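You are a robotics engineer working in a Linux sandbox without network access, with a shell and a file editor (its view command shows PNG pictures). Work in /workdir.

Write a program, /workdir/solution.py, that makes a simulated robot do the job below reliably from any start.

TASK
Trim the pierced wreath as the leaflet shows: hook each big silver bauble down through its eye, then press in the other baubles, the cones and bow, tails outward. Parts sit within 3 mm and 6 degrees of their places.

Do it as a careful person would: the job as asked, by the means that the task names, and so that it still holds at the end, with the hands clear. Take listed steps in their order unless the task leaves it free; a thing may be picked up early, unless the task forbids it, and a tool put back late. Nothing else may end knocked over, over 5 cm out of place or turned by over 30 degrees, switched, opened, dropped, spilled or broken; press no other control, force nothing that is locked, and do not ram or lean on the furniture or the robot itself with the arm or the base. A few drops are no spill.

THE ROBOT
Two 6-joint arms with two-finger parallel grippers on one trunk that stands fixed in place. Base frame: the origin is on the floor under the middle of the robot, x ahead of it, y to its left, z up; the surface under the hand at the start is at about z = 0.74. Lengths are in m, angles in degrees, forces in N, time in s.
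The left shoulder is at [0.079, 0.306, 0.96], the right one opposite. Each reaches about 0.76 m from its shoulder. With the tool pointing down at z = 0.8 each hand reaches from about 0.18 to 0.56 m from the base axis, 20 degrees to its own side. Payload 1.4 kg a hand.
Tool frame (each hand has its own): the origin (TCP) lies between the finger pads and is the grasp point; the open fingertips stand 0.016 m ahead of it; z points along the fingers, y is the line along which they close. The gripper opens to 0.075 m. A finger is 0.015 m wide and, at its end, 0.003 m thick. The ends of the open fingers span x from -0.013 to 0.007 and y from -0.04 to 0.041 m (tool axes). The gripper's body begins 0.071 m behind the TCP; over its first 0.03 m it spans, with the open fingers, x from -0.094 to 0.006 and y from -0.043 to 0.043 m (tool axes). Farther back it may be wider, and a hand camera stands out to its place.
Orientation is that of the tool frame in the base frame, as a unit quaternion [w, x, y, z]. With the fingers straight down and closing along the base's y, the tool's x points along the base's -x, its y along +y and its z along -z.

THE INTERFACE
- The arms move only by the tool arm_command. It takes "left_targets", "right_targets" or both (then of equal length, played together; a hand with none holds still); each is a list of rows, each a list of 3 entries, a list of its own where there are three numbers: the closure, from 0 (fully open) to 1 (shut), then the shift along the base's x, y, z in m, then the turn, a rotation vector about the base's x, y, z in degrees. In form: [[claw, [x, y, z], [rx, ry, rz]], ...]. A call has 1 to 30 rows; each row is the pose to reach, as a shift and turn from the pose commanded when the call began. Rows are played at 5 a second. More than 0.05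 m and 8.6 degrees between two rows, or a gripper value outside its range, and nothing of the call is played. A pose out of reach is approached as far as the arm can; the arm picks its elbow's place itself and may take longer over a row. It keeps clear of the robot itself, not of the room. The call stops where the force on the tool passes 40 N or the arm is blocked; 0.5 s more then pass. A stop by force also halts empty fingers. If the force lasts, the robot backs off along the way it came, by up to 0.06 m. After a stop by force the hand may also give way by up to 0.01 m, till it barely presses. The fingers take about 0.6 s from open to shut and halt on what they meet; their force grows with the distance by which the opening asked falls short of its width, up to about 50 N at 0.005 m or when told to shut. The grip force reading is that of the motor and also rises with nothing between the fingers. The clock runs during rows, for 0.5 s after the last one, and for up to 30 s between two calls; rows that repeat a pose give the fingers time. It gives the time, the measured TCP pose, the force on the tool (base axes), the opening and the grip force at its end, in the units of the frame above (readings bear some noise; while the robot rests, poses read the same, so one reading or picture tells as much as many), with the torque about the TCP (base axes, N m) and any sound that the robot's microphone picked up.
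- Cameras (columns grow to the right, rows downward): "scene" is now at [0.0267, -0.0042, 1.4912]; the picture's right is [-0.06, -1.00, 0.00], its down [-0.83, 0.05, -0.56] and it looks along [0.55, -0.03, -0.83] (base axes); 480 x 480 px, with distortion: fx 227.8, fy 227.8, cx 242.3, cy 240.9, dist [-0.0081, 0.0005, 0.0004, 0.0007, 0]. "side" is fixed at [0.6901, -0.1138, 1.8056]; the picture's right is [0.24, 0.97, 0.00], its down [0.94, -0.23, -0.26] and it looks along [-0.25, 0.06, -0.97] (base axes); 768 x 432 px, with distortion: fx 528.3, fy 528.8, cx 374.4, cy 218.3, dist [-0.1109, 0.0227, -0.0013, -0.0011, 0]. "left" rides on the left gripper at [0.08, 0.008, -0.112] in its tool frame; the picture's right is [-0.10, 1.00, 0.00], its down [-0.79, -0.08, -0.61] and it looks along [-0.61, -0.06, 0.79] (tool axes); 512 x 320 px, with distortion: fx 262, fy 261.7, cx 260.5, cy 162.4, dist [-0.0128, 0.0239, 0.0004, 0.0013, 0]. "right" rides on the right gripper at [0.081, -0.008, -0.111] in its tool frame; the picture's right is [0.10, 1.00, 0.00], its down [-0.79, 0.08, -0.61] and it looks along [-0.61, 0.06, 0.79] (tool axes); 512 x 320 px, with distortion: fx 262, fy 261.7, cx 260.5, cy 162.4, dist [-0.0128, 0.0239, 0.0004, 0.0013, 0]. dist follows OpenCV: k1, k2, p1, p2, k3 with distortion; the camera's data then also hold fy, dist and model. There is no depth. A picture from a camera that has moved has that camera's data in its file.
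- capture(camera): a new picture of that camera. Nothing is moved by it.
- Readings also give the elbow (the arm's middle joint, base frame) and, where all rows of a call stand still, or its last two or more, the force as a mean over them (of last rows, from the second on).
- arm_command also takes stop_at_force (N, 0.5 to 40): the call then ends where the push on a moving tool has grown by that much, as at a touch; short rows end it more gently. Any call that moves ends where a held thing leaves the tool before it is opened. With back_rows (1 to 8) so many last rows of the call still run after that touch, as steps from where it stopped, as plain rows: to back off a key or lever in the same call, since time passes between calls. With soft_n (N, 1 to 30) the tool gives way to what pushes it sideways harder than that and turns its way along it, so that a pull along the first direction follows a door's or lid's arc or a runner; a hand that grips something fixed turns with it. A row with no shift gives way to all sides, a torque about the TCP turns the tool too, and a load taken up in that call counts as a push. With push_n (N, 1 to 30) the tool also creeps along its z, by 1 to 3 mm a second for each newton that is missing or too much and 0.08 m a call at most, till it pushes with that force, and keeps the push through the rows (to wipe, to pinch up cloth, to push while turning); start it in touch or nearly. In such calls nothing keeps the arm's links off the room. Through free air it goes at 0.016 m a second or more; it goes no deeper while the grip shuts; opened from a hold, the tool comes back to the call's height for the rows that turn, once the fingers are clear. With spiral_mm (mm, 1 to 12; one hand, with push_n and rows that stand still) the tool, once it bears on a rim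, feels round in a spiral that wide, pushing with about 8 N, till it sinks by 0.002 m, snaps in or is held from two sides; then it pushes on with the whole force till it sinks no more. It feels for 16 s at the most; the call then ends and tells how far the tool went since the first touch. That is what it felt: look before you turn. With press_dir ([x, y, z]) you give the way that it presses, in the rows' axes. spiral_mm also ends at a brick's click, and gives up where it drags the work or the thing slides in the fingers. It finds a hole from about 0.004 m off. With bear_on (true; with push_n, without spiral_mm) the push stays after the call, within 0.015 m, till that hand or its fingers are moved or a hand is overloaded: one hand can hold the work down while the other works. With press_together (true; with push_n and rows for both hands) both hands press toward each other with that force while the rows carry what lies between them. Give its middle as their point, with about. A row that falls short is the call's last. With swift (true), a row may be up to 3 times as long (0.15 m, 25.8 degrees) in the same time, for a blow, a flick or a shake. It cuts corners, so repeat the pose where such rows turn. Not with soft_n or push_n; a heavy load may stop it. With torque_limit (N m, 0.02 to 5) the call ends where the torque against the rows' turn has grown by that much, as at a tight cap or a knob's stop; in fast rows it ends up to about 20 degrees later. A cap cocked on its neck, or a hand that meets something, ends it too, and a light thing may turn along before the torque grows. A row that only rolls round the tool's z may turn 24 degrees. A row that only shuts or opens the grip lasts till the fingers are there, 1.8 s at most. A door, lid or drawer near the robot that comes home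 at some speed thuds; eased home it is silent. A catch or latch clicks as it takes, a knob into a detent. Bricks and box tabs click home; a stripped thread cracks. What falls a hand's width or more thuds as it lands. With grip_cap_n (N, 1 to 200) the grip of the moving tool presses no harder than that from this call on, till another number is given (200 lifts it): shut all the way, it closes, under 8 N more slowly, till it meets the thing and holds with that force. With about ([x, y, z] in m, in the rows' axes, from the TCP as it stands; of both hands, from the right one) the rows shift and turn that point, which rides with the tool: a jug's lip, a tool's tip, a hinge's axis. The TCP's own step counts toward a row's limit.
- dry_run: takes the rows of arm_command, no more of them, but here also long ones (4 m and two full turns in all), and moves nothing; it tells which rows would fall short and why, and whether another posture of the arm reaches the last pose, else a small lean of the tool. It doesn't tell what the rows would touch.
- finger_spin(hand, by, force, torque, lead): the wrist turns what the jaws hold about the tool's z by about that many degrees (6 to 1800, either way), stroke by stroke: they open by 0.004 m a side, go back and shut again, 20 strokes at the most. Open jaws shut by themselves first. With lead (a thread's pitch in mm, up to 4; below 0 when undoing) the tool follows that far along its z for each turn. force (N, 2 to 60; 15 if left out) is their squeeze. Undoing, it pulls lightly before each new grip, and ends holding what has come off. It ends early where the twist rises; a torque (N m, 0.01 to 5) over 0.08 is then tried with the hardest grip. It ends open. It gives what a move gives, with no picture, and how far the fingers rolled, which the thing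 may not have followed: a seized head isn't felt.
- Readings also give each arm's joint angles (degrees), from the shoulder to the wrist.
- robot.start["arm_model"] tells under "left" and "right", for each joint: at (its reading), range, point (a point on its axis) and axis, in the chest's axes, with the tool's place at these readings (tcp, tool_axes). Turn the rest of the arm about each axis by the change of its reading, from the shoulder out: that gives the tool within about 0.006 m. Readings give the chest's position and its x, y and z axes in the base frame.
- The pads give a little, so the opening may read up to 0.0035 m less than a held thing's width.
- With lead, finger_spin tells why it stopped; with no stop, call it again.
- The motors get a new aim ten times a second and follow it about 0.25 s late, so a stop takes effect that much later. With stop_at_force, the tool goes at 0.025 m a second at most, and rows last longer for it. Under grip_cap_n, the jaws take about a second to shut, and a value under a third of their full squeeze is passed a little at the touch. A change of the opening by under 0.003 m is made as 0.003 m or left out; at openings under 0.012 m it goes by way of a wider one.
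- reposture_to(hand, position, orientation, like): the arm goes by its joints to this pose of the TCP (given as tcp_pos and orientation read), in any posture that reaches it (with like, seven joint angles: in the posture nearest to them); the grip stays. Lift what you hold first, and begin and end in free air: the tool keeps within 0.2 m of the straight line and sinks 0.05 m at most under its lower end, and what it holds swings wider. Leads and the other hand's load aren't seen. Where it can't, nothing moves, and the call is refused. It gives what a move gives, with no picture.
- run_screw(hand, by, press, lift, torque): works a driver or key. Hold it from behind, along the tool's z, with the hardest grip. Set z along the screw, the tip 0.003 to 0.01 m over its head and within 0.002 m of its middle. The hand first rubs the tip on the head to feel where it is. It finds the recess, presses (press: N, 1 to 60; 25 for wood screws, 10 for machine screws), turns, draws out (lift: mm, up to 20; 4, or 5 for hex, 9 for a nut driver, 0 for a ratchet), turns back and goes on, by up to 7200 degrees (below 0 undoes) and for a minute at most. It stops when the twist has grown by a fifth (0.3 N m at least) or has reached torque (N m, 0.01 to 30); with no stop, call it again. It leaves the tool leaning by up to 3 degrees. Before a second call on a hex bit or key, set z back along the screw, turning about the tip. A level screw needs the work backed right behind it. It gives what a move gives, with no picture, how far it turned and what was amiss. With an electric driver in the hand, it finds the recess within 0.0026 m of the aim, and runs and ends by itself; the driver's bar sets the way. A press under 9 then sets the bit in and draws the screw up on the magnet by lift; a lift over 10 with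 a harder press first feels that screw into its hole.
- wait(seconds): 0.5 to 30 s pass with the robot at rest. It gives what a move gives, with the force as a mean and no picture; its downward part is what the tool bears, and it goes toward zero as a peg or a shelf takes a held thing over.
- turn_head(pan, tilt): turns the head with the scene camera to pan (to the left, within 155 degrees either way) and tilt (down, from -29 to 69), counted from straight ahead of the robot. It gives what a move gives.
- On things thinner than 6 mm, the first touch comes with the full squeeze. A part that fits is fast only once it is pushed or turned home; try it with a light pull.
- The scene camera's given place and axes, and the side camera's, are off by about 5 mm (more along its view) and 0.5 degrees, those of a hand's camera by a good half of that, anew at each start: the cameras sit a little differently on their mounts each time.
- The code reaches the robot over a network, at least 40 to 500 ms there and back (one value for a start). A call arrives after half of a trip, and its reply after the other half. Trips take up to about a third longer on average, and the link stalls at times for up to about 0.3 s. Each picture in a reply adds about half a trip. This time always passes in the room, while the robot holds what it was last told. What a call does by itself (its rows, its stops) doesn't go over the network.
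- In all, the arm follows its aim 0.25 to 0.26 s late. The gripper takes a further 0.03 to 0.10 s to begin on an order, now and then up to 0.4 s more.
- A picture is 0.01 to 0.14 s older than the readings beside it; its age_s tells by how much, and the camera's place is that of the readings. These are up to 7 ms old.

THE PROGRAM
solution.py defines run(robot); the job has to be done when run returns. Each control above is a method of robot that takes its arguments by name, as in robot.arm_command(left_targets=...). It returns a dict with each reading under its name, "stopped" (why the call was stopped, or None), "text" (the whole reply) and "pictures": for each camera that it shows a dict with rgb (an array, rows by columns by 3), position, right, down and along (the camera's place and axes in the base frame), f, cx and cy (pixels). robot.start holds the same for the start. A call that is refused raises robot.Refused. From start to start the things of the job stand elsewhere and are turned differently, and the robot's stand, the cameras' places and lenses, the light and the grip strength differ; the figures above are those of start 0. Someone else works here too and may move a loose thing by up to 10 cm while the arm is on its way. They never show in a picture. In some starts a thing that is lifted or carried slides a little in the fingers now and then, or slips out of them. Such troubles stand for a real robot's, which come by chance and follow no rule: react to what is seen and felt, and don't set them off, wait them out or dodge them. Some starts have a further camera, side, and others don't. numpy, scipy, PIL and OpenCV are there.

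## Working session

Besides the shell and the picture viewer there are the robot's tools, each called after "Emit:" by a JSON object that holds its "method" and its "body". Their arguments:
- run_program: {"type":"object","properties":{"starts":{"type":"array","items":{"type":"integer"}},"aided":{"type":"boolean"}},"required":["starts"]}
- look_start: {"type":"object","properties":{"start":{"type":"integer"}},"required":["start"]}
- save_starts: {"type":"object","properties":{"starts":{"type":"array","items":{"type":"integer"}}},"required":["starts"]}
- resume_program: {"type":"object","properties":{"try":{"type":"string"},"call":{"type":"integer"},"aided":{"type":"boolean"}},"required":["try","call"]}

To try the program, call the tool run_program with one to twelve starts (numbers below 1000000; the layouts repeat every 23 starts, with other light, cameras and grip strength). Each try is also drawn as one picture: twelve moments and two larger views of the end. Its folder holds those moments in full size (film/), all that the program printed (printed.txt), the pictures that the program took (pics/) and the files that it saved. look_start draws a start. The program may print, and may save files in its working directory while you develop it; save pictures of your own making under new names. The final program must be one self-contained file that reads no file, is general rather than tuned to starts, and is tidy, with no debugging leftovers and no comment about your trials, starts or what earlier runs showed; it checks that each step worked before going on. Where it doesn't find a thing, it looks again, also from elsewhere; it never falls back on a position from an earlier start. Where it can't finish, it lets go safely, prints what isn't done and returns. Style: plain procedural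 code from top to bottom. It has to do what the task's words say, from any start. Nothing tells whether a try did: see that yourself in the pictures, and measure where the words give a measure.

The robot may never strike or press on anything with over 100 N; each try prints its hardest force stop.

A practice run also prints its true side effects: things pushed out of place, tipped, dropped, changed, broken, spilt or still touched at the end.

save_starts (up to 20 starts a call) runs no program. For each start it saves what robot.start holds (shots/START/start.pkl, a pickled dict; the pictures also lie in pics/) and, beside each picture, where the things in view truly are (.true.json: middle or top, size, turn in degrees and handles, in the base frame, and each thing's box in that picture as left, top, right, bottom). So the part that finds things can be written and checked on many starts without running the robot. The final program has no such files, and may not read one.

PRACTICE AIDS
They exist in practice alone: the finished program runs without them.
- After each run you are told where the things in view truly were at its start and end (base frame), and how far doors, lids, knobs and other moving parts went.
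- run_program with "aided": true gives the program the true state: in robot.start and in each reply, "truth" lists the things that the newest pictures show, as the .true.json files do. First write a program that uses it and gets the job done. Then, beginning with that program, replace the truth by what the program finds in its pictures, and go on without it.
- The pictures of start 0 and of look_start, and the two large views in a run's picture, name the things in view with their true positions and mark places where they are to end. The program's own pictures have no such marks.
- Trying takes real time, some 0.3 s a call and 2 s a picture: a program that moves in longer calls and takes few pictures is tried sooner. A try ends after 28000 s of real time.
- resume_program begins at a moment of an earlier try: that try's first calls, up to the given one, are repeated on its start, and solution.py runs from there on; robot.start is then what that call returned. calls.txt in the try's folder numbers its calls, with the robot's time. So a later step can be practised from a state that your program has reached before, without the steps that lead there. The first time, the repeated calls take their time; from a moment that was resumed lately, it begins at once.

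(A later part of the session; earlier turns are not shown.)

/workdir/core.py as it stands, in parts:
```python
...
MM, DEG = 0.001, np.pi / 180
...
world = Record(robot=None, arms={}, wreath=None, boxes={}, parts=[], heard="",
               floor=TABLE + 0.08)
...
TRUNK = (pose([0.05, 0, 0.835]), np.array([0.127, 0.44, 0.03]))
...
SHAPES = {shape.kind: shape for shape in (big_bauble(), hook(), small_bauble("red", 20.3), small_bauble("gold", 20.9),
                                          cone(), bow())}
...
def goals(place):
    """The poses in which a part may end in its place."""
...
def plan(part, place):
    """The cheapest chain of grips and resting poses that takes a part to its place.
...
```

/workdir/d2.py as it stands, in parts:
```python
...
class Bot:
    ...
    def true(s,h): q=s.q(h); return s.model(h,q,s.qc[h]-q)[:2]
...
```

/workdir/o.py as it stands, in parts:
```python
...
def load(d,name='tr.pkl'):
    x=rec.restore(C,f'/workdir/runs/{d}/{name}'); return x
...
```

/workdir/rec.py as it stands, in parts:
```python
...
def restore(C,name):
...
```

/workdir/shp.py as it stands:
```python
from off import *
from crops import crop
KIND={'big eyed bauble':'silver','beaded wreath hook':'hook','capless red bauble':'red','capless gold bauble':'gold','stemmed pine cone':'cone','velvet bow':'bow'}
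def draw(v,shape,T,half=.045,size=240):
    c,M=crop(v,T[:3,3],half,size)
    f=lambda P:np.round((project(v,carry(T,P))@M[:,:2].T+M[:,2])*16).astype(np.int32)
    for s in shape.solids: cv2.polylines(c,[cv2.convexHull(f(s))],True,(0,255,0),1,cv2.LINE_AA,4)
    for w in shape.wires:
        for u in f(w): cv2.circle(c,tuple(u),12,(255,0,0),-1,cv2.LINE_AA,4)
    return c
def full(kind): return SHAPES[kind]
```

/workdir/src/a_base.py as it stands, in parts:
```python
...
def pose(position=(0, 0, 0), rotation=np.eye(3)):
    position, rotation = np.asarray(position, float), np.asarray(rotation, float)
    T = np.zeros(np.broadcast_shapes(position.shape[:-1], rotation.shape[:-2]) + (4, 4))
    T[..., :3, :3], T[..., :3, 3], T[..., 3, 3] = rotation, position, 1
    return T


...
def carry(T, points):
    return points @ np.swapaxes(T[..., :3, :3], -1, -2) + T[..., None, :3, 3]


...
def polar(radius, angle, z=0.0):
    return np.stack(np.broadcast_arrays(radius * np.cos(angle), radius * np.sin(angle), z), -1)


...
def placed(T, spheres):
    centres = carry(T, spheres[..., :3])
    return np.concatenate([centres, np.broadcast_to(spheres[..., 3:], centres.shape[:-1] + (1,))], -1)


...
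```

```bash
cd /workdir && cat src/c_room.py src/d_shapes.py src/e_fit.py
```

```text
# ---------------------------------------------------------------- the table

LEAFLET_LEAN = 29 * DEG
LEAFLET_SIZE = np.array([0.155, 0.212])
BOARD_TOP = 0.7675
BOARDS = {"left": ([-0.035, 0.29], np.array([0.1205, 0.0705])), "right": ([-0.012, -0.295], np.array([0.1505, 0.0705]))}
DIMPLES = np.array([[-0.075, 0.025], [0, 0.025], [0.075, 0.025]])


def fit_plate(views, centre, lean, size, span, cell):
    """Shift and turn a light rectangle about the vertical till its outline has the most contrast."""
    along = np.linspace(-0.95, 0.95, 16)[:, None]
    sides = [(np.array(normal), np.array(normal[::-1])) for normal in ((1, 0), (-1, 0), (0, 1), (0, -1))]
    edge = np.vstack([(normal + along * tangent) * size for normal, tangent in sides])
    out = np.repeat([normal for normal, _ in sides], len(along), 0) * 1.2 * cell
    outline = carry(lean, np.c_[np.vstack([edge - out, edge + out]), np.zeros(2 * len(edge))])
    steps = np.arange(-span, span + cell / 2, cell)
    shifts = np.array(list(itertools.product(steps, steps, [0])))
    best = (-np.inf, centre)
    for angle in steps[::2] / 0.35:
        T = centre @ turn(2, angle)
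        merit = np.zeros(len(shifts))
        for view in views:
            pixels = project(view, carry(T, outline) + shifts[:, None])
            inside, outside = np.split(np.log(sample(view.rgb, pixels).sum(-1)), 2, 1)
            shown = np.minimum(*np.split(sample(view.free, pixels), 2, 1))
            merit += (np.clip(inside - outside, -0.1, 0.3) * shown).sum(1)
        best = max(best, (merit.max(), shifted(T, shifts[merit.argmax()])), key=lambda pair: pair[0])
    return best[1]


def find_leaflet(view):
    """The leaflet leans back behind the wreath; the space behind it is kept clear of too."""
    lean = turn(1, LEAFLET_LEAN - np.pi / 2) @ pose([LEAFLET_SIZE[0], 0, 0])
    foot = pose([world.wreath[0, 3] + 0.21, world.wreath[1, 3], TABLE])
    foot = fit_plate([view], foot, lean, LEAFLET_SIZE, 0.08, 0.005)
    world.boxes["leaflet"] = (foot @ lean @ pose([0, 0, -0.06]), np.r_[LEAFLET_SIZE + 0.008, 0.068])


def find_board(name, overview, views):
    """The perforated board on one side of the wreath."""
    beside, size = BOARDS[name]
    top = pose([*world.wreath[:2, 3] + beside, BOARD_TOP])
    top = fit_plate([overview], top, np.eye(4), size, 0.08, 0.005)
    top = fit_plate(views, top, np.eye(4), size, 0.014, 0.002)
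    world.boxes[name] = (shifted(top, -0.03 * UP), np.r_[size + 0.001, 0.03])


def survey(arm):
    """Pictures that show each spot on the arm's side of the table at least twice."""
    side, middle = np.sign(arm.shoulder[1]), world.wreath[:3, 3]
    spots = np.array([[middle[0] + x, middle[1] + side * y, TABLE] for x in np.arange(-0.23, 0.33, 0.03)
                      for y in np.arange(-0.03, 0.54, 0.03)])
    spots = spots[(distance_to_wreath(spots) > 0) & (distance_to_box(spots, world.boxes["leaflet"]) > 0)]
    wanted, views = np.full(len(spots), 2.0), []
    while len(views) < 10 and (wanted > 0).mean() > 0.04:
        targets = spots[random.choice(len(spots), 4000, p=(wanted + 0.01) / (wanted + 0.01).sum())]
        q, cameras = (column[:200] for column in standpoints(arm, targets, 0.27, 0.42, 50 * DEG))
        merit = np.array([np.minimum(shown_well(arm.view, spots, camera), wanted).sum() for camera in cameras])
        views.append(look_from_best(arm, q, 6 * merit / merit.max(), 0.02))
        wanted = np.maximum(wanted - shown_well(views[-1], spots, views[-1].pose), 0)
    return views


def shown_well(view, spots, camera):
    sight = camera[:3, 3] - spots
    passing = spots + sight * ((TRUNK[0][2, 3] - TABLE) / sight[:, 2:])
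    return (seen(view, spots, camera) & (norm(sight) < 0.48) & (unit(sight)[:, 2] > 0.6)
            & (distance_to_box(passing, TRUNK) > 0.01)) * 1.0


# ---------------------------------------------------------------- the parts' shapes, in mm and upright as they end

def globe(count):
    k = np.arange(count) + 0.5
    z = 1 - 2 * k / count
    return polar(np.sqrt(1 - z * z), k * np.pi * (3 - np.sqrt(5)), z)


def lathe(profile, count=24):
    return np.vstack([polar(radius, np.arange(count) * 2 * np.pi / count, z) for radius, z in profile])


def rounded_box(half, radius):
    return np.sign(globe(150)) * (np.array(half) - radius) + globe(150) * radius


def beads(start, end, count, radius):
    return np.c_[np.linspace(start, end, count), np.full(count, radius)]


def in_metres(kind, materials, importance, probes, solids, wires=(), **lengths):
    """A shape: convex solids and thin wires with their materials, probes of its colours and spheres that fill it."""
    return Record(kind=kind, materials=materials, importance=np.array(importance),
                  probes=[(name, np.array(points) * MM, weight) for name, points, weight in probes],
                  solids=[solid * MM for solid in solids], wires=[wire * MM for wire in wires],
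                  **{name: np.array(length) * MM for name, length in lengths.items()})


def small_bauble(kind, radius):
    return in_metres(kind, [kind] * 2, [0.2, 1], [(kind, np.linspace([0, 0, -25], [0, 0, -31], 4), 1)],
                     [globe(800) * radius, lathe([(5.1, -19), (5.1, -30.8)])], radius=radius, core=23.5,
                     marks=[[0, 0, -31]], spheres=[[0, 0, 0, 21], [0, 0, -22, 5], [0, 0, -26.5, 5.4]])


def big_bauble():
    eye, arc = turn(1, 114 * DEG), np.linspace(0.5, 2 * np.pi - 0.5, 24)
    ring = carry(eye, np.c_[0 * arc, 5.44 * np.sin(arc), 40.8 - 5.44 * np.cos(arc)])
    cap = carry(eye, np.linspace([0, 0, 32], [0, 0, 36], 3))
    return in_metres("silver", ["silver", "silver", "wire"], [0.1, 0.5, 1], [("wire", np.vstack([ring[::2], cap]), 1)],
                     [globe(800) * 28.45, carry(eye, lathe([(4.7, 28), (4.7, 34.9)]))], [ring], radius=28.45, core=31,
                     marks=ring[[12]], spheres=np.vstack([[0, 0, 0, 28.5], [28, 0, -12.5, 5],
                                                          np.c_[ring[::3], np.full(8, 0.8)]]))


def hook():
    legs = [np.linspace([-9, 0, -3], [-9, 0, -37], 18), np.linspace([9, 0, -3], [9, 0, -15.5], 9)]
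    corners = np.array([[x, 0, z] for x in (-1, 1) for z in (-1, 1)])
    return in_metres("hook", ["bead", "wire", "wire"], [0.5, 1, 1],
                     [("bead", corners * 4.7, 0.7), ("wire", legs[0][3::2], 1), ("wire", legs[1][3::2], 0.4)],
                     [rounded_box([6.15, 3.95, 6.15], 1.7)], legs, radius=0, core=8, marks=[legs[0][-1], legs[1][-1]],
                     spheres=np.vstack([np.c_[corners * 2.4, np.full(4, 4)], beads(*legs[0][[0, -1]], 10, 0.7),
                                        beads(*legs[1][[0, -1]], 4, 0.7)]))


def stem(top, end):
    return lathe([(2.1, top), (2.1, end + 1.3), (1.1, end)], 12)


def cone():
    body = lathe([(8.9, -15), (12.3, -10), (13.5, -4), (13.3, 3), (11.6, 10), (8.3, 17), (5, 22), (1.5, 25)])
    return in_metres("cone", ["cone", "stem"], [0.3, 1],
                     [("cone", lathe([(7, -12), (10, 0), (7, 12), (1, 21)], 5), 1),
                      ("stem", np.linspace([0, 0, -18], [0, 0, -34], 6), 1)],
                     [body, stem(-15, -34.8)], radius=0, core=13, marks=[[0, 0, -35]],
                     spheres=np.vstack([[[0, 0, -3, 13], [0, 0, 4, 12.5], [0, 0, 13, 9.5], [0, 0, 20, 5]],
                                        beads([0, 0, -18], [0, 0, -32.7], 5, 2.1)]))


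def bow():
    """The tails point along x; the knot with its stem lies 8 mm behind the middle."""
    def mirrored(points):
        return np.vstack([points, np.array(points) * [1, -1, 1, 1][:len(points[0])]])

    loop = np.array([[-7, 8.6, 6.6], [-19.2, 14.4, 6.6], [4.7, 25.7, 11.1], [-24.3, 25.9, 11.1], [6.5, 35.1, 9.1],
                     [-28.9, 35.3, 9.1], [7, 36.2, 0.2], [-29.3, 37.6, 0.2], [5.2, 31.8, -6.8], [-26.3, 31.7, -6.8],
                     [0.6, 5.5, -2.3], [-16.2, 5.8, -2.3]])
    inner = np.array([[-3.9, 0.2, -5], [44, 14, -5.8], [32.8, 22, -5.8], [-1.2, 7.5, -5]])
    outer = np.array([[1.6, 14.8, -5], [36, 34.2, -5.8], [32.8, 22, -5.8], [-1.2, 7.5, -5]])
    ribbon = mirrored([[-8, 0, 0], [-11, 20, 4], [-2, 33, 5], [-21, 30, 5], [10, 8, -5], [24, 14, -5], [40, 15, -5],
                       [35, 27, -5]])
    gaps = mirrored([[38, 0, -5], [54, 18, -5], [28, 42, -5], [-10, 48, 0], [-40, 28, 0], [-32, 0, 0]])
    spheres = mirrored([[-11, 0, 0, 7], [-5, 0, 0, 7], [-9, 13, -1, 5.5], [-6, 21, 1, 7], [-14, 21, 1, 7],
                        [-2, 30, 2, 8.5], [-20, 30, 2, 8.5], [8, 11, -6.5, 1.5], [16, 17, -6.5, 2], [24, 11, -6.5, 2],
                        [26, 23, -6.5, 2], [42, 15, -6.5, 2], [35, 32, -6.5, 2]])
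    return in_metres("bow", ["bow", "stem"] + ["bow"] * 6, [1] * 8,
                     [("bow", ribbon, 2), ("bow", gaps, -1), ("stem", np.linspace([-8, 0, -13], [-8, 0, -27], 4), 0.3)],
                     [rounded_box([9.9, 7, 7], 3) - [8, 0, 0], stem(-6, -31.7) - [8, 0, 0]]
                     + [piece * [1, side, 1] for side in (1, -1) for piece in (loop, inner, outer)], radius=0, core=32,
                     marks=[[-8, 0, -31], [44, 0, 0]],
                     spheres=np.vstack([spheres, beads([-8, 0, -12], [-8, 0, -29.6], 5, 2.1)]))


SHAPES = {shape.kind: shape for shape in (big_bauble(), hook(), small_bauble("red", 20.3), small_bauble("gold", 20.9),
                                          cone(), bow())}


# ---------------------------------------------------------------- fitting shapes to pictures

VIEW_NOISE = np.array([0.7, 0.7, 0.4])
DIMPLE_HEIGHT = 0.7905


def between(value, low, high):
    return np.clip((value - low) / (high - low), 0, 1)


def cue(view, name):
    """How much each pixel looks like one of the parts' materials, from 0 to 1."""
    if name not in view.cues:
        R, G, B = np.log(cv2.GaussianBlur(view.rgb, (0, 0), 0.7)).transpose(2, 0, 1)
        light = cv2.GaussianBlur(np.log(view.rgb.mean(2)), (0, 0), 0.6)
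        if name == "wire":
            box = np.ones((5, 5), np.uint8)
            ridges = [cv2.morphologyEx(light, way, box) for way in (cv2.MORPH_TOPHAT, cv2.MORPH_BLACKHAT)]
            likeness = between(np.maximum(*ridges), 0.05, 0.2)
        elif name == "cone":
            rough = np.clip(np.abs(light - cv2.GaussianBlur(light, (0, 0), 1.8)) * 2000, 0, 255).astype(np.uint8)
            likeness = (between(cv2.medianBlur(rough, 5) / 2000, 0.007, 0.025) * between(light, 5.2, 4.7)
                        * between(R - G, 0.19, 0.29) * between(R - G, 0.7, 0.55) * between(R + B - 2 * G, -0.25, -0.1))
        else:
            likeness = {"red": between(R + B - 2 * G, 0.25, 0.9),
                        "bow": between(R + B - 2 * G, 0.18, 0.4),
                        "gold": between(G - B, 0.4, 0.58) * between(R - G, 0.08, 0.16) * between(R - G, 0.7, 0.55),
                        "bead": between(B - R, 0.2, 0.55),
                        "stem": between(G - 0.85 * R - 0.15 * B, -0.04, 0.08),
                        "silver": between(B - R, -0.35, -0.15) * between(light, 4.3, 4.8)}[name]
        view.cues[name] = (likeness * view.free).astype(np.float32)
    return view.cues[name]


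def unhidden(eye, points, parts=()):
    """Whether none of the given parts' spheres and no fixed thing stands between the eye and each point."""
    steps = np.array([1, 5, 10, 16, 24, 34, 48, 70, 100, 140])[:, None] * MM
    on_the_way = points[..., None, :] + unit(eye - points)[..., None, :] * steps
    return distance_to_room(on_the_way.reshape(-1, 3), parts, MM).reshape(on_the_way.shape[:-1]).min(-1) > 0


def outline(shape, view, T):
    """Points on the outline of a shape at the pose T, their normals in the picture and their pieces' numbers."""
    hulls, rows = [], []
    for piece in shape.solids:
        pixels = project(view, carry(T, piece))
        ring = cv2.convexHull(pixels.astype(np.float32), returnPoints=False)[:, 0]
        ring = np.r_[ring, ring[0]]
        sides = np.diff(pixels[ring], axis=0)
        normals, run = unit(sides)[:, ::-1] * [1, -1], np.r_[0, np.cumsum(norm(sides))]
        at = np.arange(1, run[-1], max(2, run[-1] / 80))
        side = np.searchsorted(run, at) - 1
        share = ((at - run[side]) / norm(sides)[side])[:, None]
        rows.append((piece[ring[side]] * (1 - share) + piece[ring[side + 1]] * share, normals[side]))
        hulls.append((normals, (normals * pixels[ring[:-1]]).sum(1)))
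    for wire in shape.wires:
        rows.append((wire, unit(np.gradient(project(view, carry(T, wire)), axis=0))[:, ::-1] * [1, -1]))
    points, normals = (np.concatenate(column) for column in zip(*rows))
    pieces = np.repeat(np.arange(len(rows)), [len(row[0]) for row in rows])
    pixels, outer = project(view, carry(T, points)), np.ones(len(points), bool)
    for k, (sides, limits) in enumerate(hulls):
        outer &= (pieces == k) | ((pixels @ sides.T - limits).max(1) > 1.2)
    return points[outer], normals[outer], pieces[outer]


def find_edges(part, view, T, reach):
    """Match the visible outline of a part at the pose T to edges and thin lines in the picture."""
    shape = part.shape
    points, normals, pieces = outline(shape, view, T)
    if len(points):
        shown = seen(view, carry(T, points)) & unhidden(view.pose[:3, 3], carry(T, points), part_spheres(part))
        points, normals, pieces = points[shown], normals[shown], pieces[shown]
    if len(points) < 8:
        return None
    pixels = project(view, carry(T, points))
    slide, inside, outside, middle = edge_profiles(view.rgb, pixels, normals, reach + 1.5)
    light = middle.mean((1, 2))[:, None]
    strength = norm(inside - outside)[:, 3:-3] / light / 1.7
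    merit = np.minimum(strength, 0.12 + 0.2 * strength) / 0.15
    for name in set(shape.materials) - {"silver", "wire"}:
        own = np.array(shape.materials)[pieces] == name
        if own.any():
            _, within, beyond, _ = edge_profiles(cue(view, name), pixels[own], normals[own], reach + 1.5)
            merit[own] *= np.clip(2 * (within[:, 2:-4] - beyond[:, 4:-2]), 0.05, 1)
    wire = pieces >= len(shape.solids)
    before, after, on = inside[wire, :-6], outside[wire, 6:], middle[wire, 3:-3]
    strength[wire] = (norm(2 * on - before - after) - 0.8 * norm(before - after)) / light[wire] / 3.4
    merit[wire] = np.clip(strength[wire], 0, 0.1 + 0.2 * strength[wire]) / 0.1
    slide = slide[3:-3]
    offset, _, merit = strongest(slide, strength, merit * np.exp(-0.5 * (slide / reach) ** 2))
    return Record(view=view, points=points, normals=normals, pieces=pieces, trust=np.minimum(merit, 1),
                  found=pixels + normals * offset[:, None])


def edge_misses(edges, T):
    return ((project(edges.view, carry(T, edges.points)) - edges.found) * edges.normals).sum(-1)


def fit_part(part, views, T, stiffness, reaches=(8, 5, 3, 2, 2), prior=None):
    """Refine a part's pose on its outline in the views, in each of which it may be shifted or swollen a little."""
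    prior, count = T if prior is None else prior, len(part.shape.materials)
    for reach in reaches:
        matches = [edges for view in views if (edges := find_edges(part, view, T, reach))]
        slips = np.zeros((len(matches), 3))
        for _ in range(3):
            normal, gradient, couplings = stiffness.copy(), stiffness @ difference(T, prior), []
            for edges, slip in zip(matches, slips):
                misses = edge_misses(edges, nudged(T, SMALL_STEPS))
                J = np.c_[(misses[1:] - misses[0]).T / 1e-5, edges.normals, edges.pieces < len(part.shape.solids)]
                edges.miss = misses[0] + J[:, 6:] @ slip
                weighted = J.T * edges.trust / (1 + (2.5 * edges.miss / reach) ** 2)
                H, g = weighted @ J, weighted @ misses[0]
                own = np.linalg.inv(H[6:, 6:] + np.diag(VIEW_NOISE ** -2))
                normal += H[:6, :6] - H[:6, 6:] @ own @ H[6:, :6]
                gradient += g[:6] - H[:6, 6:] @ own @ g[6:]
                couplings.append((own, H[6:, :6], g[6:]))
            step = -np.linalg.solve(normal, gradient)
            T, slips = nudged(T, step), [-own @ (g + H @ step) for own, H, g in couplings]
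    met, expected = np.zeros((2, count))
    for edges in matches:
        met += np.bincount(edges.pieces, (edges.trust > 0.2) & (np.abs(edges.miss) < 1.2), count)
        expected += np.bincount(edges.pieces, minlength=count)
    return Record(pose=T, covariance=np.linalg.inv(normal), met=met, expected=expected, matches=matches, slips=slips)


def probe_merit(shape, views, T):
    """How well the colours agree with the shape at each of the poses T."""
    merit = np.zeros(len(T))
    for view in views:
        centres = project(view, T[:, None, :3, 3])
        radius = shape.core * view.focal[0] / norm(T[0, :3, 3] - view.pose[:3, 3])
        for name, points, weight in shape.probes:
            pixels = project(view, carry(T, points))
            likeness = cv2.GaussianBlur(cv2.dilate(cue(view, name), np.ones((1 + 2 * (name == "wire"),) * 2)), (0, 0), 1)
            counted = norm(pixels - centres) > radius if norm(points).min() > shape.core else 1
            merit += weight * (sample(likeness - 0.3 * view.free, pixels) * counted).mean(1)
    heights = carry(T, shape.spheres[:, :3])[..., 2] - shape.spheres[:, 3]
    return merit / len(views) - np.maximum(TABLE - 0.002 - heights.min(1), 0) / 0.02 - heights[:, -1] / 0.3


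def likely_poses(shape, views, centre, spread):
    """A few distinct poses near a centre that agree best with the colours in the views."""
    T = pose(centre + random.normal(size=(12000, 3)) * spread / 2, Rotation.random(12000, random).as_matrix())
    merit = probe_merit(shape, views, T)
    for keep, angle in ((150, 14), (80, 10), (40, 7), (20, 5), (12, 3), (6, 0)):
        marks, chosen = carry(T, shape.marks), []
        for i in np.argsort(-merit)[:600]:
            if len(chosen) < keep and (norm(marks[chosen] - marks[i]).max(-1, initial=0) > 0.006).all():
                chosen.append(i)
        T = T[chosen]
        if not angle:
            return T
        steps = random.normal(size=(len(T), 2400 // keep, 6)) * np.repeat([spread * angle / 14, angle * DEG], 3)
        trials = nudged(T[:, None], steps * (np.arange(steps.shape[1]) > 0)[:, None])
        merits = probe_merit(shape, views, trials.reshape(-1, 4, 4)).reshape(len(T), -1)
        T, merit = trials[np.arange(len(T)), merits.argmax(1)], merits.max(1)


def votes(shape, views, centres):
    """How well a blob of the shape's colour and size shows at each centre, over the views that can see it."""
    around = polar(1, np.arange(8) * np.pi / 4)[:, :2]
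    total, count = np.zeros((2, len(centres)))
    for view in views:
        pixels, distance = project(view, centres), norm(centres - view.pose[:3, 3])
        shown = seen(view, centres)
        if shown.any():
            shown[shown] = unhidden(view.pose[:3, 3], centres[shown] + UP * shape.core / 2)
        offsets = around * (shape.core * view.focal[0] / distance)[:, None, None]
        likeness = cv2.GaussianBlur(cue(view, shape.materials[0]), (0, 0), 1.5)
        inner, middle, outer = (sample(likeness, pixels[:, None] + k * offsets).mean(1) for k in (0.3, 0.65, 1.5))
        weight = shown * np.minimum(0.3 / distance, 1.5) ** 2
        total, count = total + weight * ((inner + middle) / 2 - 0.7 * outer), count + weight
    return total / (count + 0.3)


def grid(low, high, cell):
    return np.stack(np.meshgrid(*map(np.arange, low, high, [cell] * 3), indexing="ij"), -1).reshape(-1, 3)


def spring(shift, angle):
    return np.diag(np.r_[np.ones(3) * shift, np.ones(3) * angle] ** -2.0)


def edge_field(view):
    """The direction of the edges in a picture, as the cosine and sine of twice their normal's angle."""
    if "edges" not in view.cues:
        image = cv2.GaussianBlur(np.log(view.rgb), (0, 0), 0.8)
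        dx, dy = (cv2.Sobel(image, -1, *order, scale=0.125) for order in ((1, 0), (0, 1)))
        xx, yy, xy = (cv2.GaussianBlur(product.mean(2), (0, 0), 0.7) for product in (dx * dx, dy * dy, dx * dy))
        view.cues["edges"] = np.dstack([xx - yy, 2 * xy]) * (view.free / (xx + yy + 0.012 ** 2))[..., None]
    return view.cues["edges"]


def rim_votes(shape, views, centres):
    """How well the rim of a ball shows around each of a set of centres."""
    total = np.zeros(len(centres))
    for view in views:
        pixels = project(view, ball_rims(view.pose[:3, 3], centres, shape.radius))
        x, y = unit(np.roll(pixels, 1, 1) - np.roll(pixels, -1, 1)).transpose(2, 0, 1)
        total += (sample(edge_field(view), pixels) * np.dstack([y * y - x * x, -2 * x * y])).sum(-1).mean(1)
    return total / len(views)


def search_part(part, views, centre):
    """The best fit of a part that lies near a centre, turned any way."""
    shape = part.shape
    if shape.kind == "silver":
        centres = np.vstack([grid(np.r_[centre[:2] - 0.034, z], np.r_[centre[:2] + 0.034, z + MM], 1.5 * MM)
                             for z in (TABLE + shape.radius, DIMPLE_HEIGHT)])
        centre = centres[(rim_votes(shape, views, centres) + 0.3 * votes(shape, views, centres)).argmax()]
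    else:
        centres = grid(centre - 0.024, centre + 0.024, 0.004)
        centre = centres[votes(shape, views, centres).argmax()]
        if shape.radius:
            centres = grid(centre - 0.012, centre + 0.012, 1.5 * MM)
            centre = centres[rim_votes(shape, views, centres).argmax()]
    return fit_any_way(part, views, centre)


def fit_any_way(part, views, centre):
    shape = part.shape
    starts = likely_poses(shape, views, centre, 0 if shape.radius else shape.core / 4)
    fits = [fit_part(part, views, T, spring(0.005, 0.2), (5, 3, 2)) for T in starts]
    if shape.kind == "silver":
        level = [pose(centre) @ turn(2, heading(carry(T, shape.marks)[0] - centre)) for T in starts[:3]]
        fits = [fit_part(part, views, T, spring(0.005, [2 * DEG, 2 * DEG, 0.2]), (5, 3, 2)) for T in level] + fits
    fits.insert(0, fit_part(part, views, part.pose, spring(0.003, 0.05)))
    merits = [(fit.met - 0.4 * fit.expected) @ shape.importance - 2 * rank for rank, fit in enumerate(fits)]
    return fits[np.argmax(merits)]
```

```bash
cd /workdir && cat build.py dv.py rec.py o.py ed.py t8.py; cat solution.py; ls; ls runs | tail -20
```

```text
import glob,sys
def source(): return ''.join(open(f).read() for f in sorted(glob.glob('/workdir/src/[a-z]_*.py')))
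DEV='''

np.set_printoptions(precision=2,suppress=True,linewidth=200)
KIND={'big eyed bauble':'silver','beaded wreath hook':'hook','capless red bauble':'red','capless gold bauble':'gold','stemmed pine cone':'cone','velvet bow':'bow'}
def dev_truth(part):
    T=[t for t in getattr(world.robot,'truth',None) or [] if KIND.get(t['name'])==part.kind]
    if not T: return ''
    t=min(T,key=lambda t:norm(np.array(t['centre'])-part.pose[:3,3])); return 'TRUE',t['centre'],round(t['yaw'],1),t['tilt']
def dev_show(arm,t=''):
    print('  ',t,'t=%.0f n=%d'%(world.robot.clock,world.robot.n),'tool',tool_of(arm)[:3,3]*1e3,'F',arm.force,'gap %.1f'%(arm.gap*1e3),world.heard.replace('None','').split())
def dev_mark(name,part,T):
    ims=[]
    for v in part.views:
        u=project(v,T[None,:3,3])[0]; r=.055/norm(T[:3,3]-v.pose[:3,3])*v.focal[0]; k=130/r; M=np.array([[k,0,130-k*u[0]],[0,k,130-k*u[1]]])
        c=cv2.warpAffine((255*np.clip((v.rgb-12)/255,0,1)**.8*(.7+.3*v.free[...,None])).astype(np.uint8),M,(260,260),flags=cv2.INTER_CUBIC)
        p,n,_=outline(part.shape,v,T)
        for x in project(v,carry(T,p))@M[:,:2].T+M[:,2]: cv2.circle(c,tuple(np.round(x*16).astype(int)),8,(0,255,0),-1,cv2.LINE_AA,4)
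        ims.append(c)
    cv2.imwrite('m_%04d_%s_%s.png'%(world.robot.n,name,part.kind),np.hstack(ims)[:,:,::-1])
'''
if __name__=='__main__':
    open('/workdir/core.py','w').write(source()+DEV)
    if 'final' in sys.argv: open('/workdir/solution.py','w').write(''.join(l for l in source().splitlines(True) if not l.rstrip().endswith('#D')))
# helpers for the physical tests
import sys,time,pickle; sys.path.insert(0,'/workdir')
import core as C, rec
from core import *
np.set_printoptions(precision=2,suppress=True,linewidth=200)
KIND={'big eyed bauble':'silver','beaded wreath hook':'hook','capless red bauble':'red','capless gold bauble':'gold','stemmed pine cone':'cone','velvet bow':'bow'}
N=dict(silver=3,hook=3,red=3,gold=3,cone=2,bow=1)
def setup():
    start_arms()
    for a in world.arms.values(): park(a)
    find_leaflet(glance_at_wreath())
    for k in range(3):
        try: V=calibrate(); break
        except Trouble as t:
            print(t)
            for a in world.arms.values(): park(a)
    S=[look()]
    for a in world.arms.values():
        s=survey(a); S+=s; park(a); find_board(a.name,S[0],s)
    world.floor=TABLE; V=S[1:]
    for k in N:
        c,m=likely_centres(SHAPES[k],V); F=[]
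        for p,x in list(zip(c,m))[:N[k]+4]:
            part=new_part(k,pose(p)); W=best_views(V,p)
            if W: f=search_part(part,W,p); part.pose=f.pose; F.append((share_met(f)+x*.5,part))
        got=[]
        for x,p in sorted(F,key=lambda r:-r[0]):
            if len(got)<N[k] and all(norm(p.pose[:3,3]-o.pose[:3,3])>.02 for o in got): got.append(p); print(k,p.pose[:3,3]*1e3,'%.2f'%x)
        world.parts+=got
    take_readings(world.robot.wait(seconds=.5))
    rec.checkpoint(C,'ck.pkl',S); print('calls',world.robot.n)
def resume(robot,d,name='ck.pkl'):
    x=rec.restore(C,f'/workdir/runs/{d}/{name}')
    for a in world.arms.values(): a.lean=getattr(a,'lean',np.zeros(6)); a.leads=getattr(a,'leads',np.zeros((3,6))); a.lag_bias=a.lag_bias*~UNLOADED
    for p in world.parts: p.failures=getattr(p,'failures',0)
    take_readings(robot.start); return x
def tr(kind,p):
    T=[t for t in world.robot.truth or [] if KIND.get(t['name'])==kind]
    if not T: return None
    t=min(T,key=lambda t:norm(np.array(t['centre'])-p)); return t['centre'],round(t['yaw'],1),t['tilt']
def inspect(part,arms,n=3):
    part.views=[]
    for k in range(n): look_closely(part,arms)
    f=search_part(part,part.views,part.pose[:3,3]); part.pose=f.pose
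    print('seen',part.kind,part.pose[:3,3]*1e3,'z',part.pose[:3,2],'x',part.pose[:3,0],f.met,f.expected,tr(part.kind,part.pose[:3,3]))
def nearest(kind,p): return min((x for x in world.parts if x.kind==kind),key=lambda x:norm(x.pose[:2,3]-p[:2]))
def show(arm,t=''):
    print(t,'tool',tool_of(arm)[:3,3]*1e3,'F',arm.force,'lag',(arm.aim-arm.q)/DEG,'gap %.1f'%(arm.gap*1e3),arm.grip_force,world.heard.replace('None','').split()); world.heard=''
# development wrapper: records every call and reply
import pickle,time,cv2,copy,numpy as np
class Rec:
    def __init__(s,robot): s.robot=robot; s.start=robot.start; s.Refused=robot.Refused; s.log=[]; s.truth=robot.start.get('truth'); s.n=0; s.last=robot.start; s.clock=0
    def __getattr__(s,name):
        f=getattr(s.robot,name)
        def g(**kw):
            s.n+=1; r=f(**kw)
            if r.get('truth'): s.truth=r['truth']
            s.last=r; s.clock=r.get('clock',s.clock)
            return r
        return g
def packview(v):
    d={k:x for k,x in vars(v).items() if k not in('rgb','free','arm') and isinstance(x,(np.ndarray,float,int,str))}
    d['gains']=v.arm.gains if v.arm else np.ones(3,np.float32); d['rgb']=cv2.imencode('.png',np.clip(v.rgb/d['gains']-11.5,0,255).astype(np.uint8))[1]; d['free']=cv2.imencode('.png',v.free.astype(np.uint8))[1]; d['arm']=v.arm.name if v.arm else None
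    return d
def unpackview(d,C):
    v=C.Record(**d); v.cues={}; v.rgb=(cv2.imdecode(d['rgb'],1).astype(np.float32)+12)*d.get('gains',np.float32(1)); v.free=cv2.imdecode(d['free'],0).astype(np.float32); v.arm=C.world.arms.get(d['arm']); return v
def checkpoint(C,name,extra=None):
    """pickles the world; views are packed, shapes go by name"""
    class P(pickle.Pickler):
        def persistent_id(s,o):
            if isinstance(o,C.Record) and hasattr(o,'rgb'): return ('view',pickle.dumps(packview(o)))
            if isinstance(o,C.Record) and hasattr(o,'solids'): return ('shape',o.kind)
            if o is C.world.robot: return ('robot',0)
    with open(name,'wb') as f: P(f).dump((dict(vars(C.world)),C.world.robot.n,extra))
def restore(C,name):
    views=[]
    class U(pickle.Unpickler):
        def persistent_load(s,k):
            if k[0]=='shape': return C.SHAPES[k[1]]
            if k[0]=='robot': return C.world.robot
            d=pickle.loads(k[1]); v=unpackview(d,C); views.append((v,d['arm'])); return v
    w,n,extra=U(open(name,'rb')).load()
    vars(C.world).update(w)
    for v,a in views: v.arm=C.world.arms.get(a)
    if C.world.robot is not None: C.world.robot.n=n
    return extra
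# offline helpers
import sys; sys.path.insert(0,'/workdir')
import core as C, rec, pickle
from core import *
def load(d,name='tr.pkl'):
    x=rec.restore(C,f'/workdir/runs/{d}/{name}'); return x
def img(v): return np.ascontiguousarray((255*np.clip((v.rgb-12)/255,0,1)**.8*(.7+.3*v.free[...,None])).astype(np.uint8))
def dots(im,px,c=(0,255,0),k=1,r=.6):
    for x in px: cv2.circle(im,tuple(np.round((x+.5)*k*16-8).astype(int)),int(r*16),c,-1,cv2.LINE_AA,4)
def crop(v,part,poses,size=300,half=.055):
    T=poses[0]; u=project(v,T[None,:3,3])[0]; r=half/norm(T[:3,3]-v.pose[:3,3])*v.focal[0]; k=size/2/r; M=np.array([[k,0,size/2-k*u[0]],[0,k,size/2-k*u[1]]])
    c=cv2.warpAffine(img(v),M,(size,size),flags=cv2.INTER_CUBIC)
    for T,col in zip(poses,((0,255,0),(255,0,255),(0,255,255))):
        p,n,_=outline(part.shape,v,T)
        if len(p): dots(c,project(v,carry(T,p))@M[:,:2].T+M[:,2],col)
    return c
def save(name,im): cv2.imwrite('/workdir/v/'+name+'.png',im[:,:,::-1])
def sub(f,a,b):
    f='/workdir/src/'+f; s=open(f).read(); assert s.count(a)==1,(f,a,s.count(a)); open(f,'w').write(s.replace(a,b))
def span(f,a,b,new):
    f='/workdir/src/'+f; s=open(f).read(); i=s.index(a); j=s.index(b,i+1) if b else len(s); open(f,'w').write(s[:i]+new+s[j:])
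from dv import *
rec.restore(C,f'runs/016_start10/ck.pkl')
O=pickle.load(open('v/layouts.pkl','rb'))
for s in map(int,sys.argv[1].split(',')):
    L,world.wreath,world.boxes,E=O[s]; world.parts=[new_part(*x) for x in L]
    for place,(kind,ang) in enumerate(PLACES):
        p=[p for p in world.parts if p.kind==kind and p.place is None][0]
        if len(sys.argv)<3 or kind in sys.argv[2]:
            t0=time.time(); print(s,kind,p.pose[:3,3],p.pose[:3,2],end=''); L=plan(p,place)
            if L: print('      ',L.arm.name,L.width.round(3),L.rest[:3,3],'%.1fs'%(time.time()-t0))
        p.place=place; p.pose=goals(place)[0]
import sys; sys.path.insert(0,'/workdir')
from dv import *
def run(robot):
    world.robot=rec.Rec(robot); resume(robot,'028_start10','ck2.pkl')
    B=world.boxes['leaflet'][0]@pose([0,0,.06]); ims=[]
    for x,y,name in ((-.09,-.14,'right'),(-.09,0,'right'),(.03,-.14,'right'),(.03,0,'right'),(-.09,.14,'left'),(.03,.14,'left')):
        a=world.arms[name]; park(other_arm(a)); t=carry(B,np.array([[x,y,0]]))[0]
        q,cams=standpoints(a,t,.15,.3,100*DEG); s=cams[:,:3,3]-t
        v=look_from_best(a,q,-norm(s)/.03+6*unit(s)@B[:3,2])
        im,_=table_map(v,B,(x-.07,y-.085),(x+.07,y+.085),.00034); ims.append(np.clip(im[::-1,::-1,::-1]-12,0,255).astype(np.uint8)[:410,:498]); print(norm(v.pose[:3,3]-t))
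    cv2.imwrite('/workdir/v/leaflet.png',np.vstack([np.hstack([ims[5],ims[3],ims[2]]),np.hstack([ims[4],ims[1],ims[0]])]))
__pycache__
build.py
cal17.pkl
cal22.pkl
cal4.pkl
cal8.pkl
core.py
crops.py
cue.py
d2.py
dev.py
dv.py
ed.py
fr.py
gr.py
kin.py
lib.py
o.py
off.py
pics
rec.py
runs
shots
shp.py
solution.py
src
start0
summ.py
t1.py
t10.py
t11.py
t12.py
t13.py
t2.py
t3.py
t4.py
t5.py
t6.py
t7.py
t8.py
t9.py
up.py
v
vis0.py
wm1.py
wm2.py
wm3.py
wm4.py
wm5.py
wm6.py
wreath_mean.npy
wviews.pkl
015_start2
015_start20
015_start5
015_start7
015_start9
016_start10
016_start13
017_start10
018_start10
019_start10
020_start10
021_start10
022_start10
023_start10
024_start10
025_start10
026_start10
027_start10
028_start10
029_start10
```

View /workdir/v/leaflet.png

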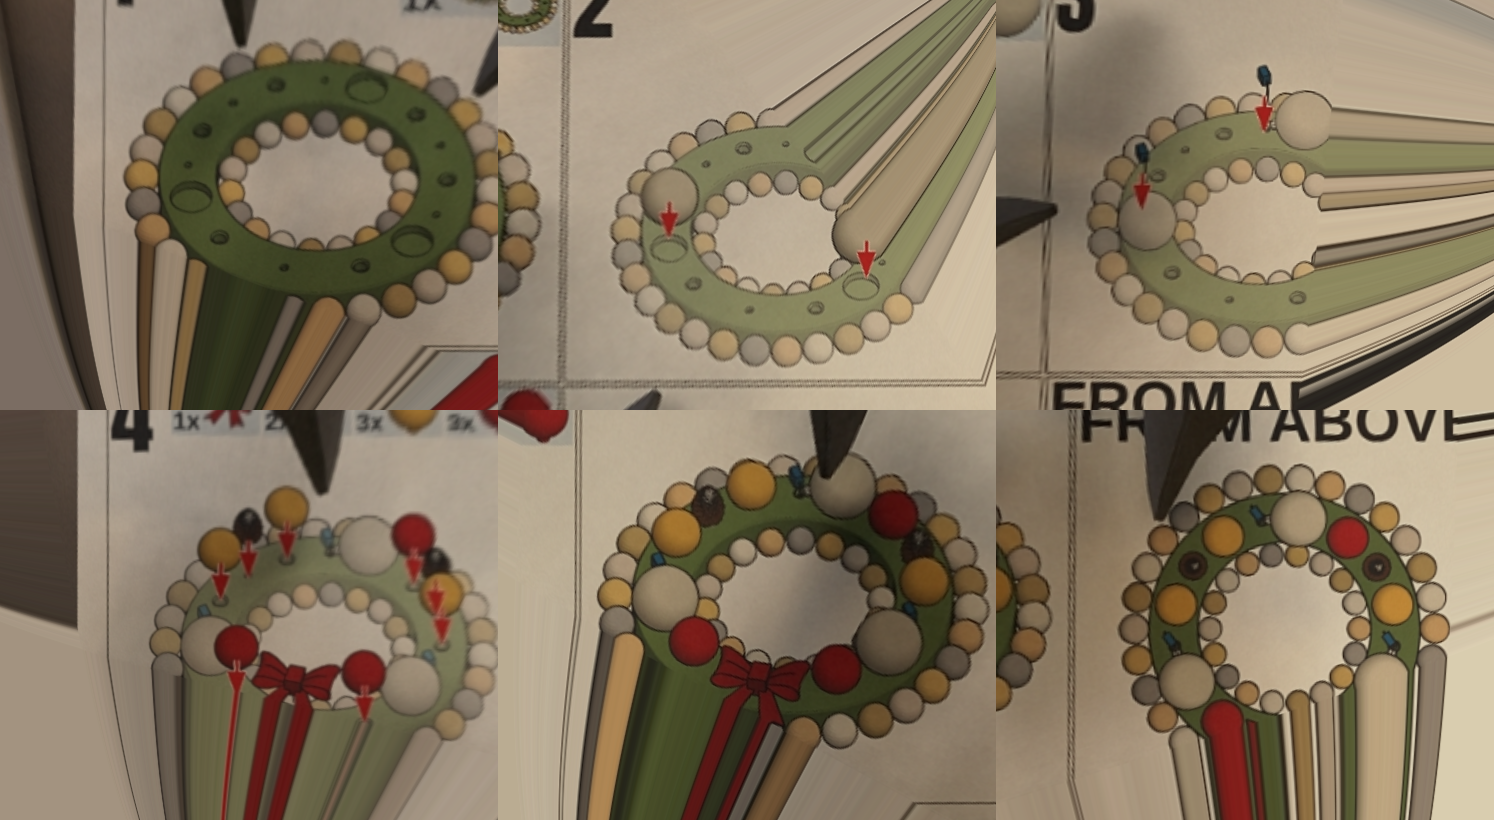

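```bash
cd /workdir && ls start0 start0/pics shots/10 shots/10/pics; python3 -c "
import json
d=json.load(open('shots/10/pics/000_scene.true.json'))
for t in (d if isinstance(d,list) else d['things']): print(t)
" | cut -c1-330; ls runs/029_start10 runs/029_start10/*
```

```text
shots/10:
pics
start.pkl

shots/10/pics:
000_left.json
000_left.png
000_left.true.json
000_right.json
000_right.png
000_right.true.json
000_scene.json
000_scene.png
000_scene.true.json
000_side.json
000_side.png
000_side.true.json

start0:
pics

start0/pics:
000_left.json
000_left.png
000_right.json
000_right.png
000_scene.json
000_scene.png
000_side.json
000_side.png
{'name': 'pierced wreath', 'centre': [0.417, -0.063, 0.756], 'size': [0.333, 0.332, 0.033], 'yaw': -90.0, 'tilt': 0, 'foot_top_z': [0.74, 0.773], 'box': [189, 214, 285, 300]}
{'name': 'big eyed bauble', 'centre': [0.296, 0.26, 0.786], 'size': [0.057, 0.057, 0.076], 'yaw': -149.0, 'tilt': 114, 'foot_top_z': [0.745, 0.828], 'box': [127, 286, 148, 308]}
{'name': 'big eyed bauble', 'centre': [0.371, 0.26, 0.786], 'size': [0.057, 0.057, 0.076], 'yaw': -149.0, 'tilt': 114, 'foot_top_z': [0.745, 0.828], 'box': [130, 264, 149, 284]}
{'name': 'big eyed bauble', 'centre': [0.446, 0.26, 0.786], 'size': [0.057, 0.057, 0.076], 'yaw': -149.0, 'tilt': 114, 'foot_top_z': [0.745, 0.828], 'box': [131, 243, 151, 262]}
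{'name': 'beaded wreath hook', 'centre': [0.546, 0.141, 0.744], 'size': [0.014, 0.017, 0.044], 'yaw': -157.0, 'tilt': 90, 'foot_top_z': [0.733, 0.755]}
{'name': 'capless red bauble', 'centre': [0.33, -0.448, 0.758], 'size': [0.042, 0.042, 0.053], 'yaw': 75.0, 'tilt': 58, 'foot_top_z': [0.726, 0.79], 'box': [346, 253, 361, 266]}
{'name': 'capless gold bauble', 'centre': [0.275, -0.185, 0.758], 'size': [0.042, 0.042, 0.053], 'yaw': -66.0, 'tilt': 58, 'foot_top_z': [0.72, 0.796], 'box': [273, 280, 289, 293]}
{'name': 'beaded wreath hook', 'centre': [0.248, 0.147, 0.744], 'size': [0.014, 0.017, 0.044], 'yaw': 88.0, 'tilt': 90, 'foot_top_z': [0.733, 0.755], 'box': [174, 304, 181, 319]}
{'name': 'capless red bauble', 'centre': [0.342, -0.316, 0.782], 'size': [0.042, 0.042, 0.053], 'yaw': -90.0, 'tilt': 0, 'foot_top_z': [0.756, 0.809], 'box': [310, 252, 323, 265]}
{'name': 'capless gold bauble', 'centre': [0.342, -0.388, 0.782], 'size': [0.042, 0.042, 0.053], 'yaw': -90.0, 'tilt': 0, 'foot_top_z': [0.756, 0.809], 'box': [331, 249, 345, 262]}
{'name': 'beaded wreath hook', 'centre': [0.416, 0.325, 0.744], 'size': [0.014, 0.017, 0.044], 'yaw': -105.0, 'tilt': 90, 'foot_top_z': [0.733, 0.755], 'box': [120, 265, 129, 276]}
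{'name': 'capless red bauble', 'centre': [0.404, -0.316, 0.782], 'size': [0.042, 0.042, 0.053], 'yaw': -90.0, 'tilt': 0, 'foot_top_z': [0.756, 0.809], 'box': [305, 236, 315, 248]}
{'name': 'capless gold bauble', 'centre': [0.61, -0.351, 0.758], 'size': [0.042, 0.042, 0.053], 'yaw': 12.0, 'tilt': 58, 'foot_top_z': [0.726, 0.79], 'box': [298, 196, 308, 207]}
{'name': 'stemmed pine cone', 'centre': [0.521, -0.471, 0.753], 'size': [0.027, 0.026, 0.06], 'yaw': -102.0, 'tilt': 90, 'foot_top_z': [0.74, 0.766]}
{'name': 'stemmed pine cone', 'centre': [0.432, -0.488, 0.753], 'size': [0.027, 0.026, 0.06], 'yaw': 72.0, 'tilt': 90, 'foot_top_z': [0.74, 0.766]}
{'name': 'velvet bow', 'centre': [0.51, -0.352, 0.77], 'size': [0.078, 0.073, 0.045], 'yaw': -90.0, 'tilt': 0, 'foot_top_z': [0.748, 0.793], 'box': [298, 210, 308, 226]}
runs/029_start10/calls.txt
runs/029_start10/film.png
runs/029_start10/printed.txt
runs/029_start10/solution.py

runs/029_start10:
calls.txt
film
film.png
pics
printed.txt
solution.py

runs/029_start10/film:
00_374s.png
01_396s.png
02_396s.png
03_418s.png
04_418s.png
05_443s.png
06_443s.png
07_467s.png
08_467s.png
09_494s.png
10_494s.png
11_509s.png

runs/029_start10/pics:
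278_right.json
278_right.png
280_right.json
280_right.png
282_right.json
282_right.png
285_right.json
285_right.png
288_left.json
288_left.png
290_left.json
290_left.png
```

```bash
cd /workdir && cat > t14.py <<'E'
from dv import *
rec.restore(C,'runs/028_start10/ck2.pkl'); world.verbose=0
for p in world.parts:
    if p.place is not None: p.pose=goals(p.place)[0]
for p in world.parts: print(p.kind,p.place,p.pose[:3,3]*1e3,p.pose[:3,0],p.pose[:3,2])
print(world.wreath, {k:v[0][:3,3] for k,v in world.boxes.items()})
for p in [p for p in world.parts if p.kind=='hook']:
    for place in (3,4,5):
        t0=time.time(); print(p.pose[:3,3],place,end=''); L=plan(p,place)
        if L: print('      ',L.arm.name,L.width.round(3),L.rest[:3,3],L.rest[:3,2],'%.1fs'%(time.time()-t0))
E
python3 build.py && python3 t14.py
```

```text
silver 1 [363.75  33.3  791.41] [0.95 0.32 0.  ] [-0.  0.  1.]
silver 0 [ 363.04 -163.59  791.41] [ 0.94 -0.33  0.  ] [-0.  0.  1.]
silver 2 [527.79 -80.44 791.41] [-0.03  1.   -0.  ] [-0.  0.  1.]
hook None [540.61 152.48 744.  ] [ 0.93  0.38 -0.  ] [-0.38  0.93 -0.  ]
hook None [263.7  143.81 744.  ] [-0.05 -1.   -0.  ] [ 1.   -0.05 -0.  ]
hook None [401.05 326.17 744.  ] [ 0.25  0.97 -0.  ] [-0.97  0.25  0.  ]
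red None [ 340.84 -319.99  787.39] [-0.64  0.76 -0.14] [-0.42 -0.19  0.89]
red None [ 403.29 -319.95  787.01] [ 0.54 -0.71  0.46] [-0.22  0.41  0.89]
red None [ 326.79 -457.56  759.87] [-0.13  0.35 -0.93] [-0.39 -0.88 -0.28]
gold None [ 606.08 -357.34  758.35] [ 0.85  0.51 -0.15] [ 0.08 -0.4  -0.91]
gold None [ 342.97 -389.6   793.56] [-0.77 -0.64  0.03] [-0.15  0.14 -0.98]
gold None [ 274.27 -192.64  763.2 ] [-0.05  0.58  0.81] [ 0.   -0.81  0.58]
cone None [ 435.34 -494.52  751.17] [ 0.22  0.69 -0.69] [ 0.95 -0.31 -0.01]
cone None [ 514.82 -475.65  750.75] [-0.07 -0.27  0.96] [-0.98  0.21 -0.01]
bow None [ 515.91 -357.16  776.55] [-1.    0.01  0.02] [0.02 0.   1.  ]
[[-0.    1.   -0.    0.42]
 [-1.   -0.    0.   -0.07]
 [ 0.    0.    1.    0.77]
 [ 0.    0.    0.    1.  ]] {'leaflet': array([ 0.75, -0.07,  0.85]), 'left': array([0.38, 0.23, 0.74]), 'right': array([ 0.4 , -0.32,  0.74])}
[0.54 0.15 0.74] 3  plan cost 11.54 rounds 83 edges 39422 home False
       left 0.019 [0.53 0.12 0.74] [0.07 1.   0.  ] 5.0s
[0.54 0.15 0.74] 4  no plan 76 at start 14 16 at goal 126 243 grips 800 rests 578
[0.54 0.15 0.74] 5  no plan 19 at start 5 6 at goal 0 79 grips 800 rests 602
[0.26 0.14 0.74] 3  no plan 20 at start 0 63 at goal 84 136 grips 800 rests 569
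[0.26 0.14 0.74] 4  no plan 15 at start 0 45 at goal 214 253 grips 800 rests 537
[0.26 0.14 0.74] 5  no plan 20 at start 0 64 at goal 0 79 grips 800 rests 525
[0.4  0.33 0.74] 3  plan cost 12.45 rounds 85 edges 39314 home False
       left 0.019 [ 0.38 -0.06  0.74] [-0.98  0.18  0.  ] 5.0s
[0.4  0.33 0.74] 4  no plan 74 at start 13 25 at goal 117 257 grips 800 rests 582
[0.4  0.33 0.74] 5  no plan 16 at start 13 19 at goal 0 96 grips 800 rests 541
```

```bash
cd /workdir && cat > t15.py <<'E'
from dv import *
rec.restore(C,f'runs/016_start10/ck.pkl')
O=pickle.load(open('v/layouts.pkl','rb'))
k=420; ims=[]
col=dict(silver=(150,150,150),hook=(255,0,0),red=(0,0,255),gold=(0,180,230),cone=(20,60,110),bow=(160,0,200))
def px(p): return (np.c_[(0.62-p[:,1])*k,(0.8-p[:,0])*k]*16).astype(np.int32)
for s in sorted(O):
    L,W,B,E=O[s]; im=np.full((int(.72*k),int(1.24*k),3),255,np.uint8)
    for T,h in [TRUNK]+list(B.values()):
        c=carry(T,np.array([[-1,-1,0],[-1,1,0],[1,1,0],[1,-1,0]])*h); cv2.polylines(im,[px(c)],True,(90,90,90),1,cv2.LINE_AA,4)
    for r in (.0595,.1675): cv2.circle(im,tuple(px(W[None,:3,3])[0]),int(r*k*16),(0,160,0),1,cv2.LINE_AA,4)
    cv2.circle(im,tuple(px(carry(W,polar(.112,-90*DEG)[None]))[0]),40,(160,0,200),1,cv2.LINE_AA,4)
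    for y in (.3,-.3):
        for r in (.49,.67): cv2.circle(im,tuple(px(np.array([[.06,y,0]]))[0]),int(r*k*16),(225,225,225),1,cv2.LINE_AA,4)
    for kind,T in L:
        S=placed(T,SHAPES[kind].spheres)
        for c,r in zip(px(S),S[:,3]): cv2.circle(im,tuple(c),int(max(r*k,.7)*16),col[kind],-1,cv2.LINE_AA,4)
    cv2.putText(im,str(s),(5,20),0,.7,(0,0,0),2); ims.append(im)
ims.append(ims[0]*0+255)
for n in range(2): cv2.imwrite(f'v/lay{n}.png',np.vstack([np.hstack(ims[n*12+i*3:n*12+i*3+3]) for i in range(4)]))
E
python3 t15.py
```

```text
Traceback (most recent call last):
  File "/workdir/t15.py", line 20, in <module>
    for n in range(2): cv2.imwrite(f'v/lay{n}.png',np.vstack([np.hstack(ims[n*12+i*3:n*12+i*3+3]) for i in range(4)]))
                                                              ~~~~~~~~~^^^^^^^^^^^^^^^^^^^^^^^^^^
ValueError: need at least one array to concatenate
```

View /workdir/v/lay0.png

```text
The path /workdir/v/lay0.png does not exist. Please provide a valid path.
```

View /workdir/v/lay1.png

```text
The path /workdir/v/lay1.png does not exist. Please provide a valid path.
```

```bash
cd /workdir && python3 -c "
import pickle,core
O=pickle.load(open('v/layouts.pkl','rb')); print(sorted(O))
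"; grep -l layouts.pkl *.py; cat t7.py | head -60; ls runs | tr '\n' ' '; ls shots | tr '\n' ' '
```

```text
[1, 2, 5, 7, 9, 10, 12, 20]
t15.py
t8.py
t9.py
from shp import *
ims=[]
for s in (5,7,10,20):
    D=load(f'runs/015_start{s}'); world.floor=TABLE; V=[v for v in D['survey'] if v.arm]
    for t in D['truth']:
        if KIND.get(t['name'])=='silver':
            p=np.array(t['centre']); W=best_views(V,p)[:3]
            if not W: ims+=[np.zeros((170,170,3),np.uint8)]*3; continue
            f=search_part(new_part('silver',pose(p)),W,p)
            print(s,p,(f.pose[:3,3]-p)*1e3,f.met,f.expected,len(W))
            ims+=[draw(v,SHAPES['silver'],f.pose,.06,170) for v in W]+[np.zeros((170,170,3),np.uint8)]*(3-len(W))
save('v/a.png',sheet(ims,9))
002_start1 004_start0 005_start0 005_start5 006_start22 007_start17 007_start4 007_start8 008_start17 009_start17 010_start17 011_start17 012_start17 013_start3 014_start11 014_start13 014_start14 014_start20 014_start3 014_start6 015_start1 015_start10 015_start12 015_start2 015_start20 015_start5 015_start7 015_start9 016_start10 016_start13 017_start10 018_start10 019_start10 020_start10 021_start10 022_start10 023_start10 024_start10 025_start10 026_start10 027_start10 028_start10 029_start10 0 1 10 11 12 13 14 15 16 17 18 19 2 20 21 22 3 4 5 6 7 8 9 
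```

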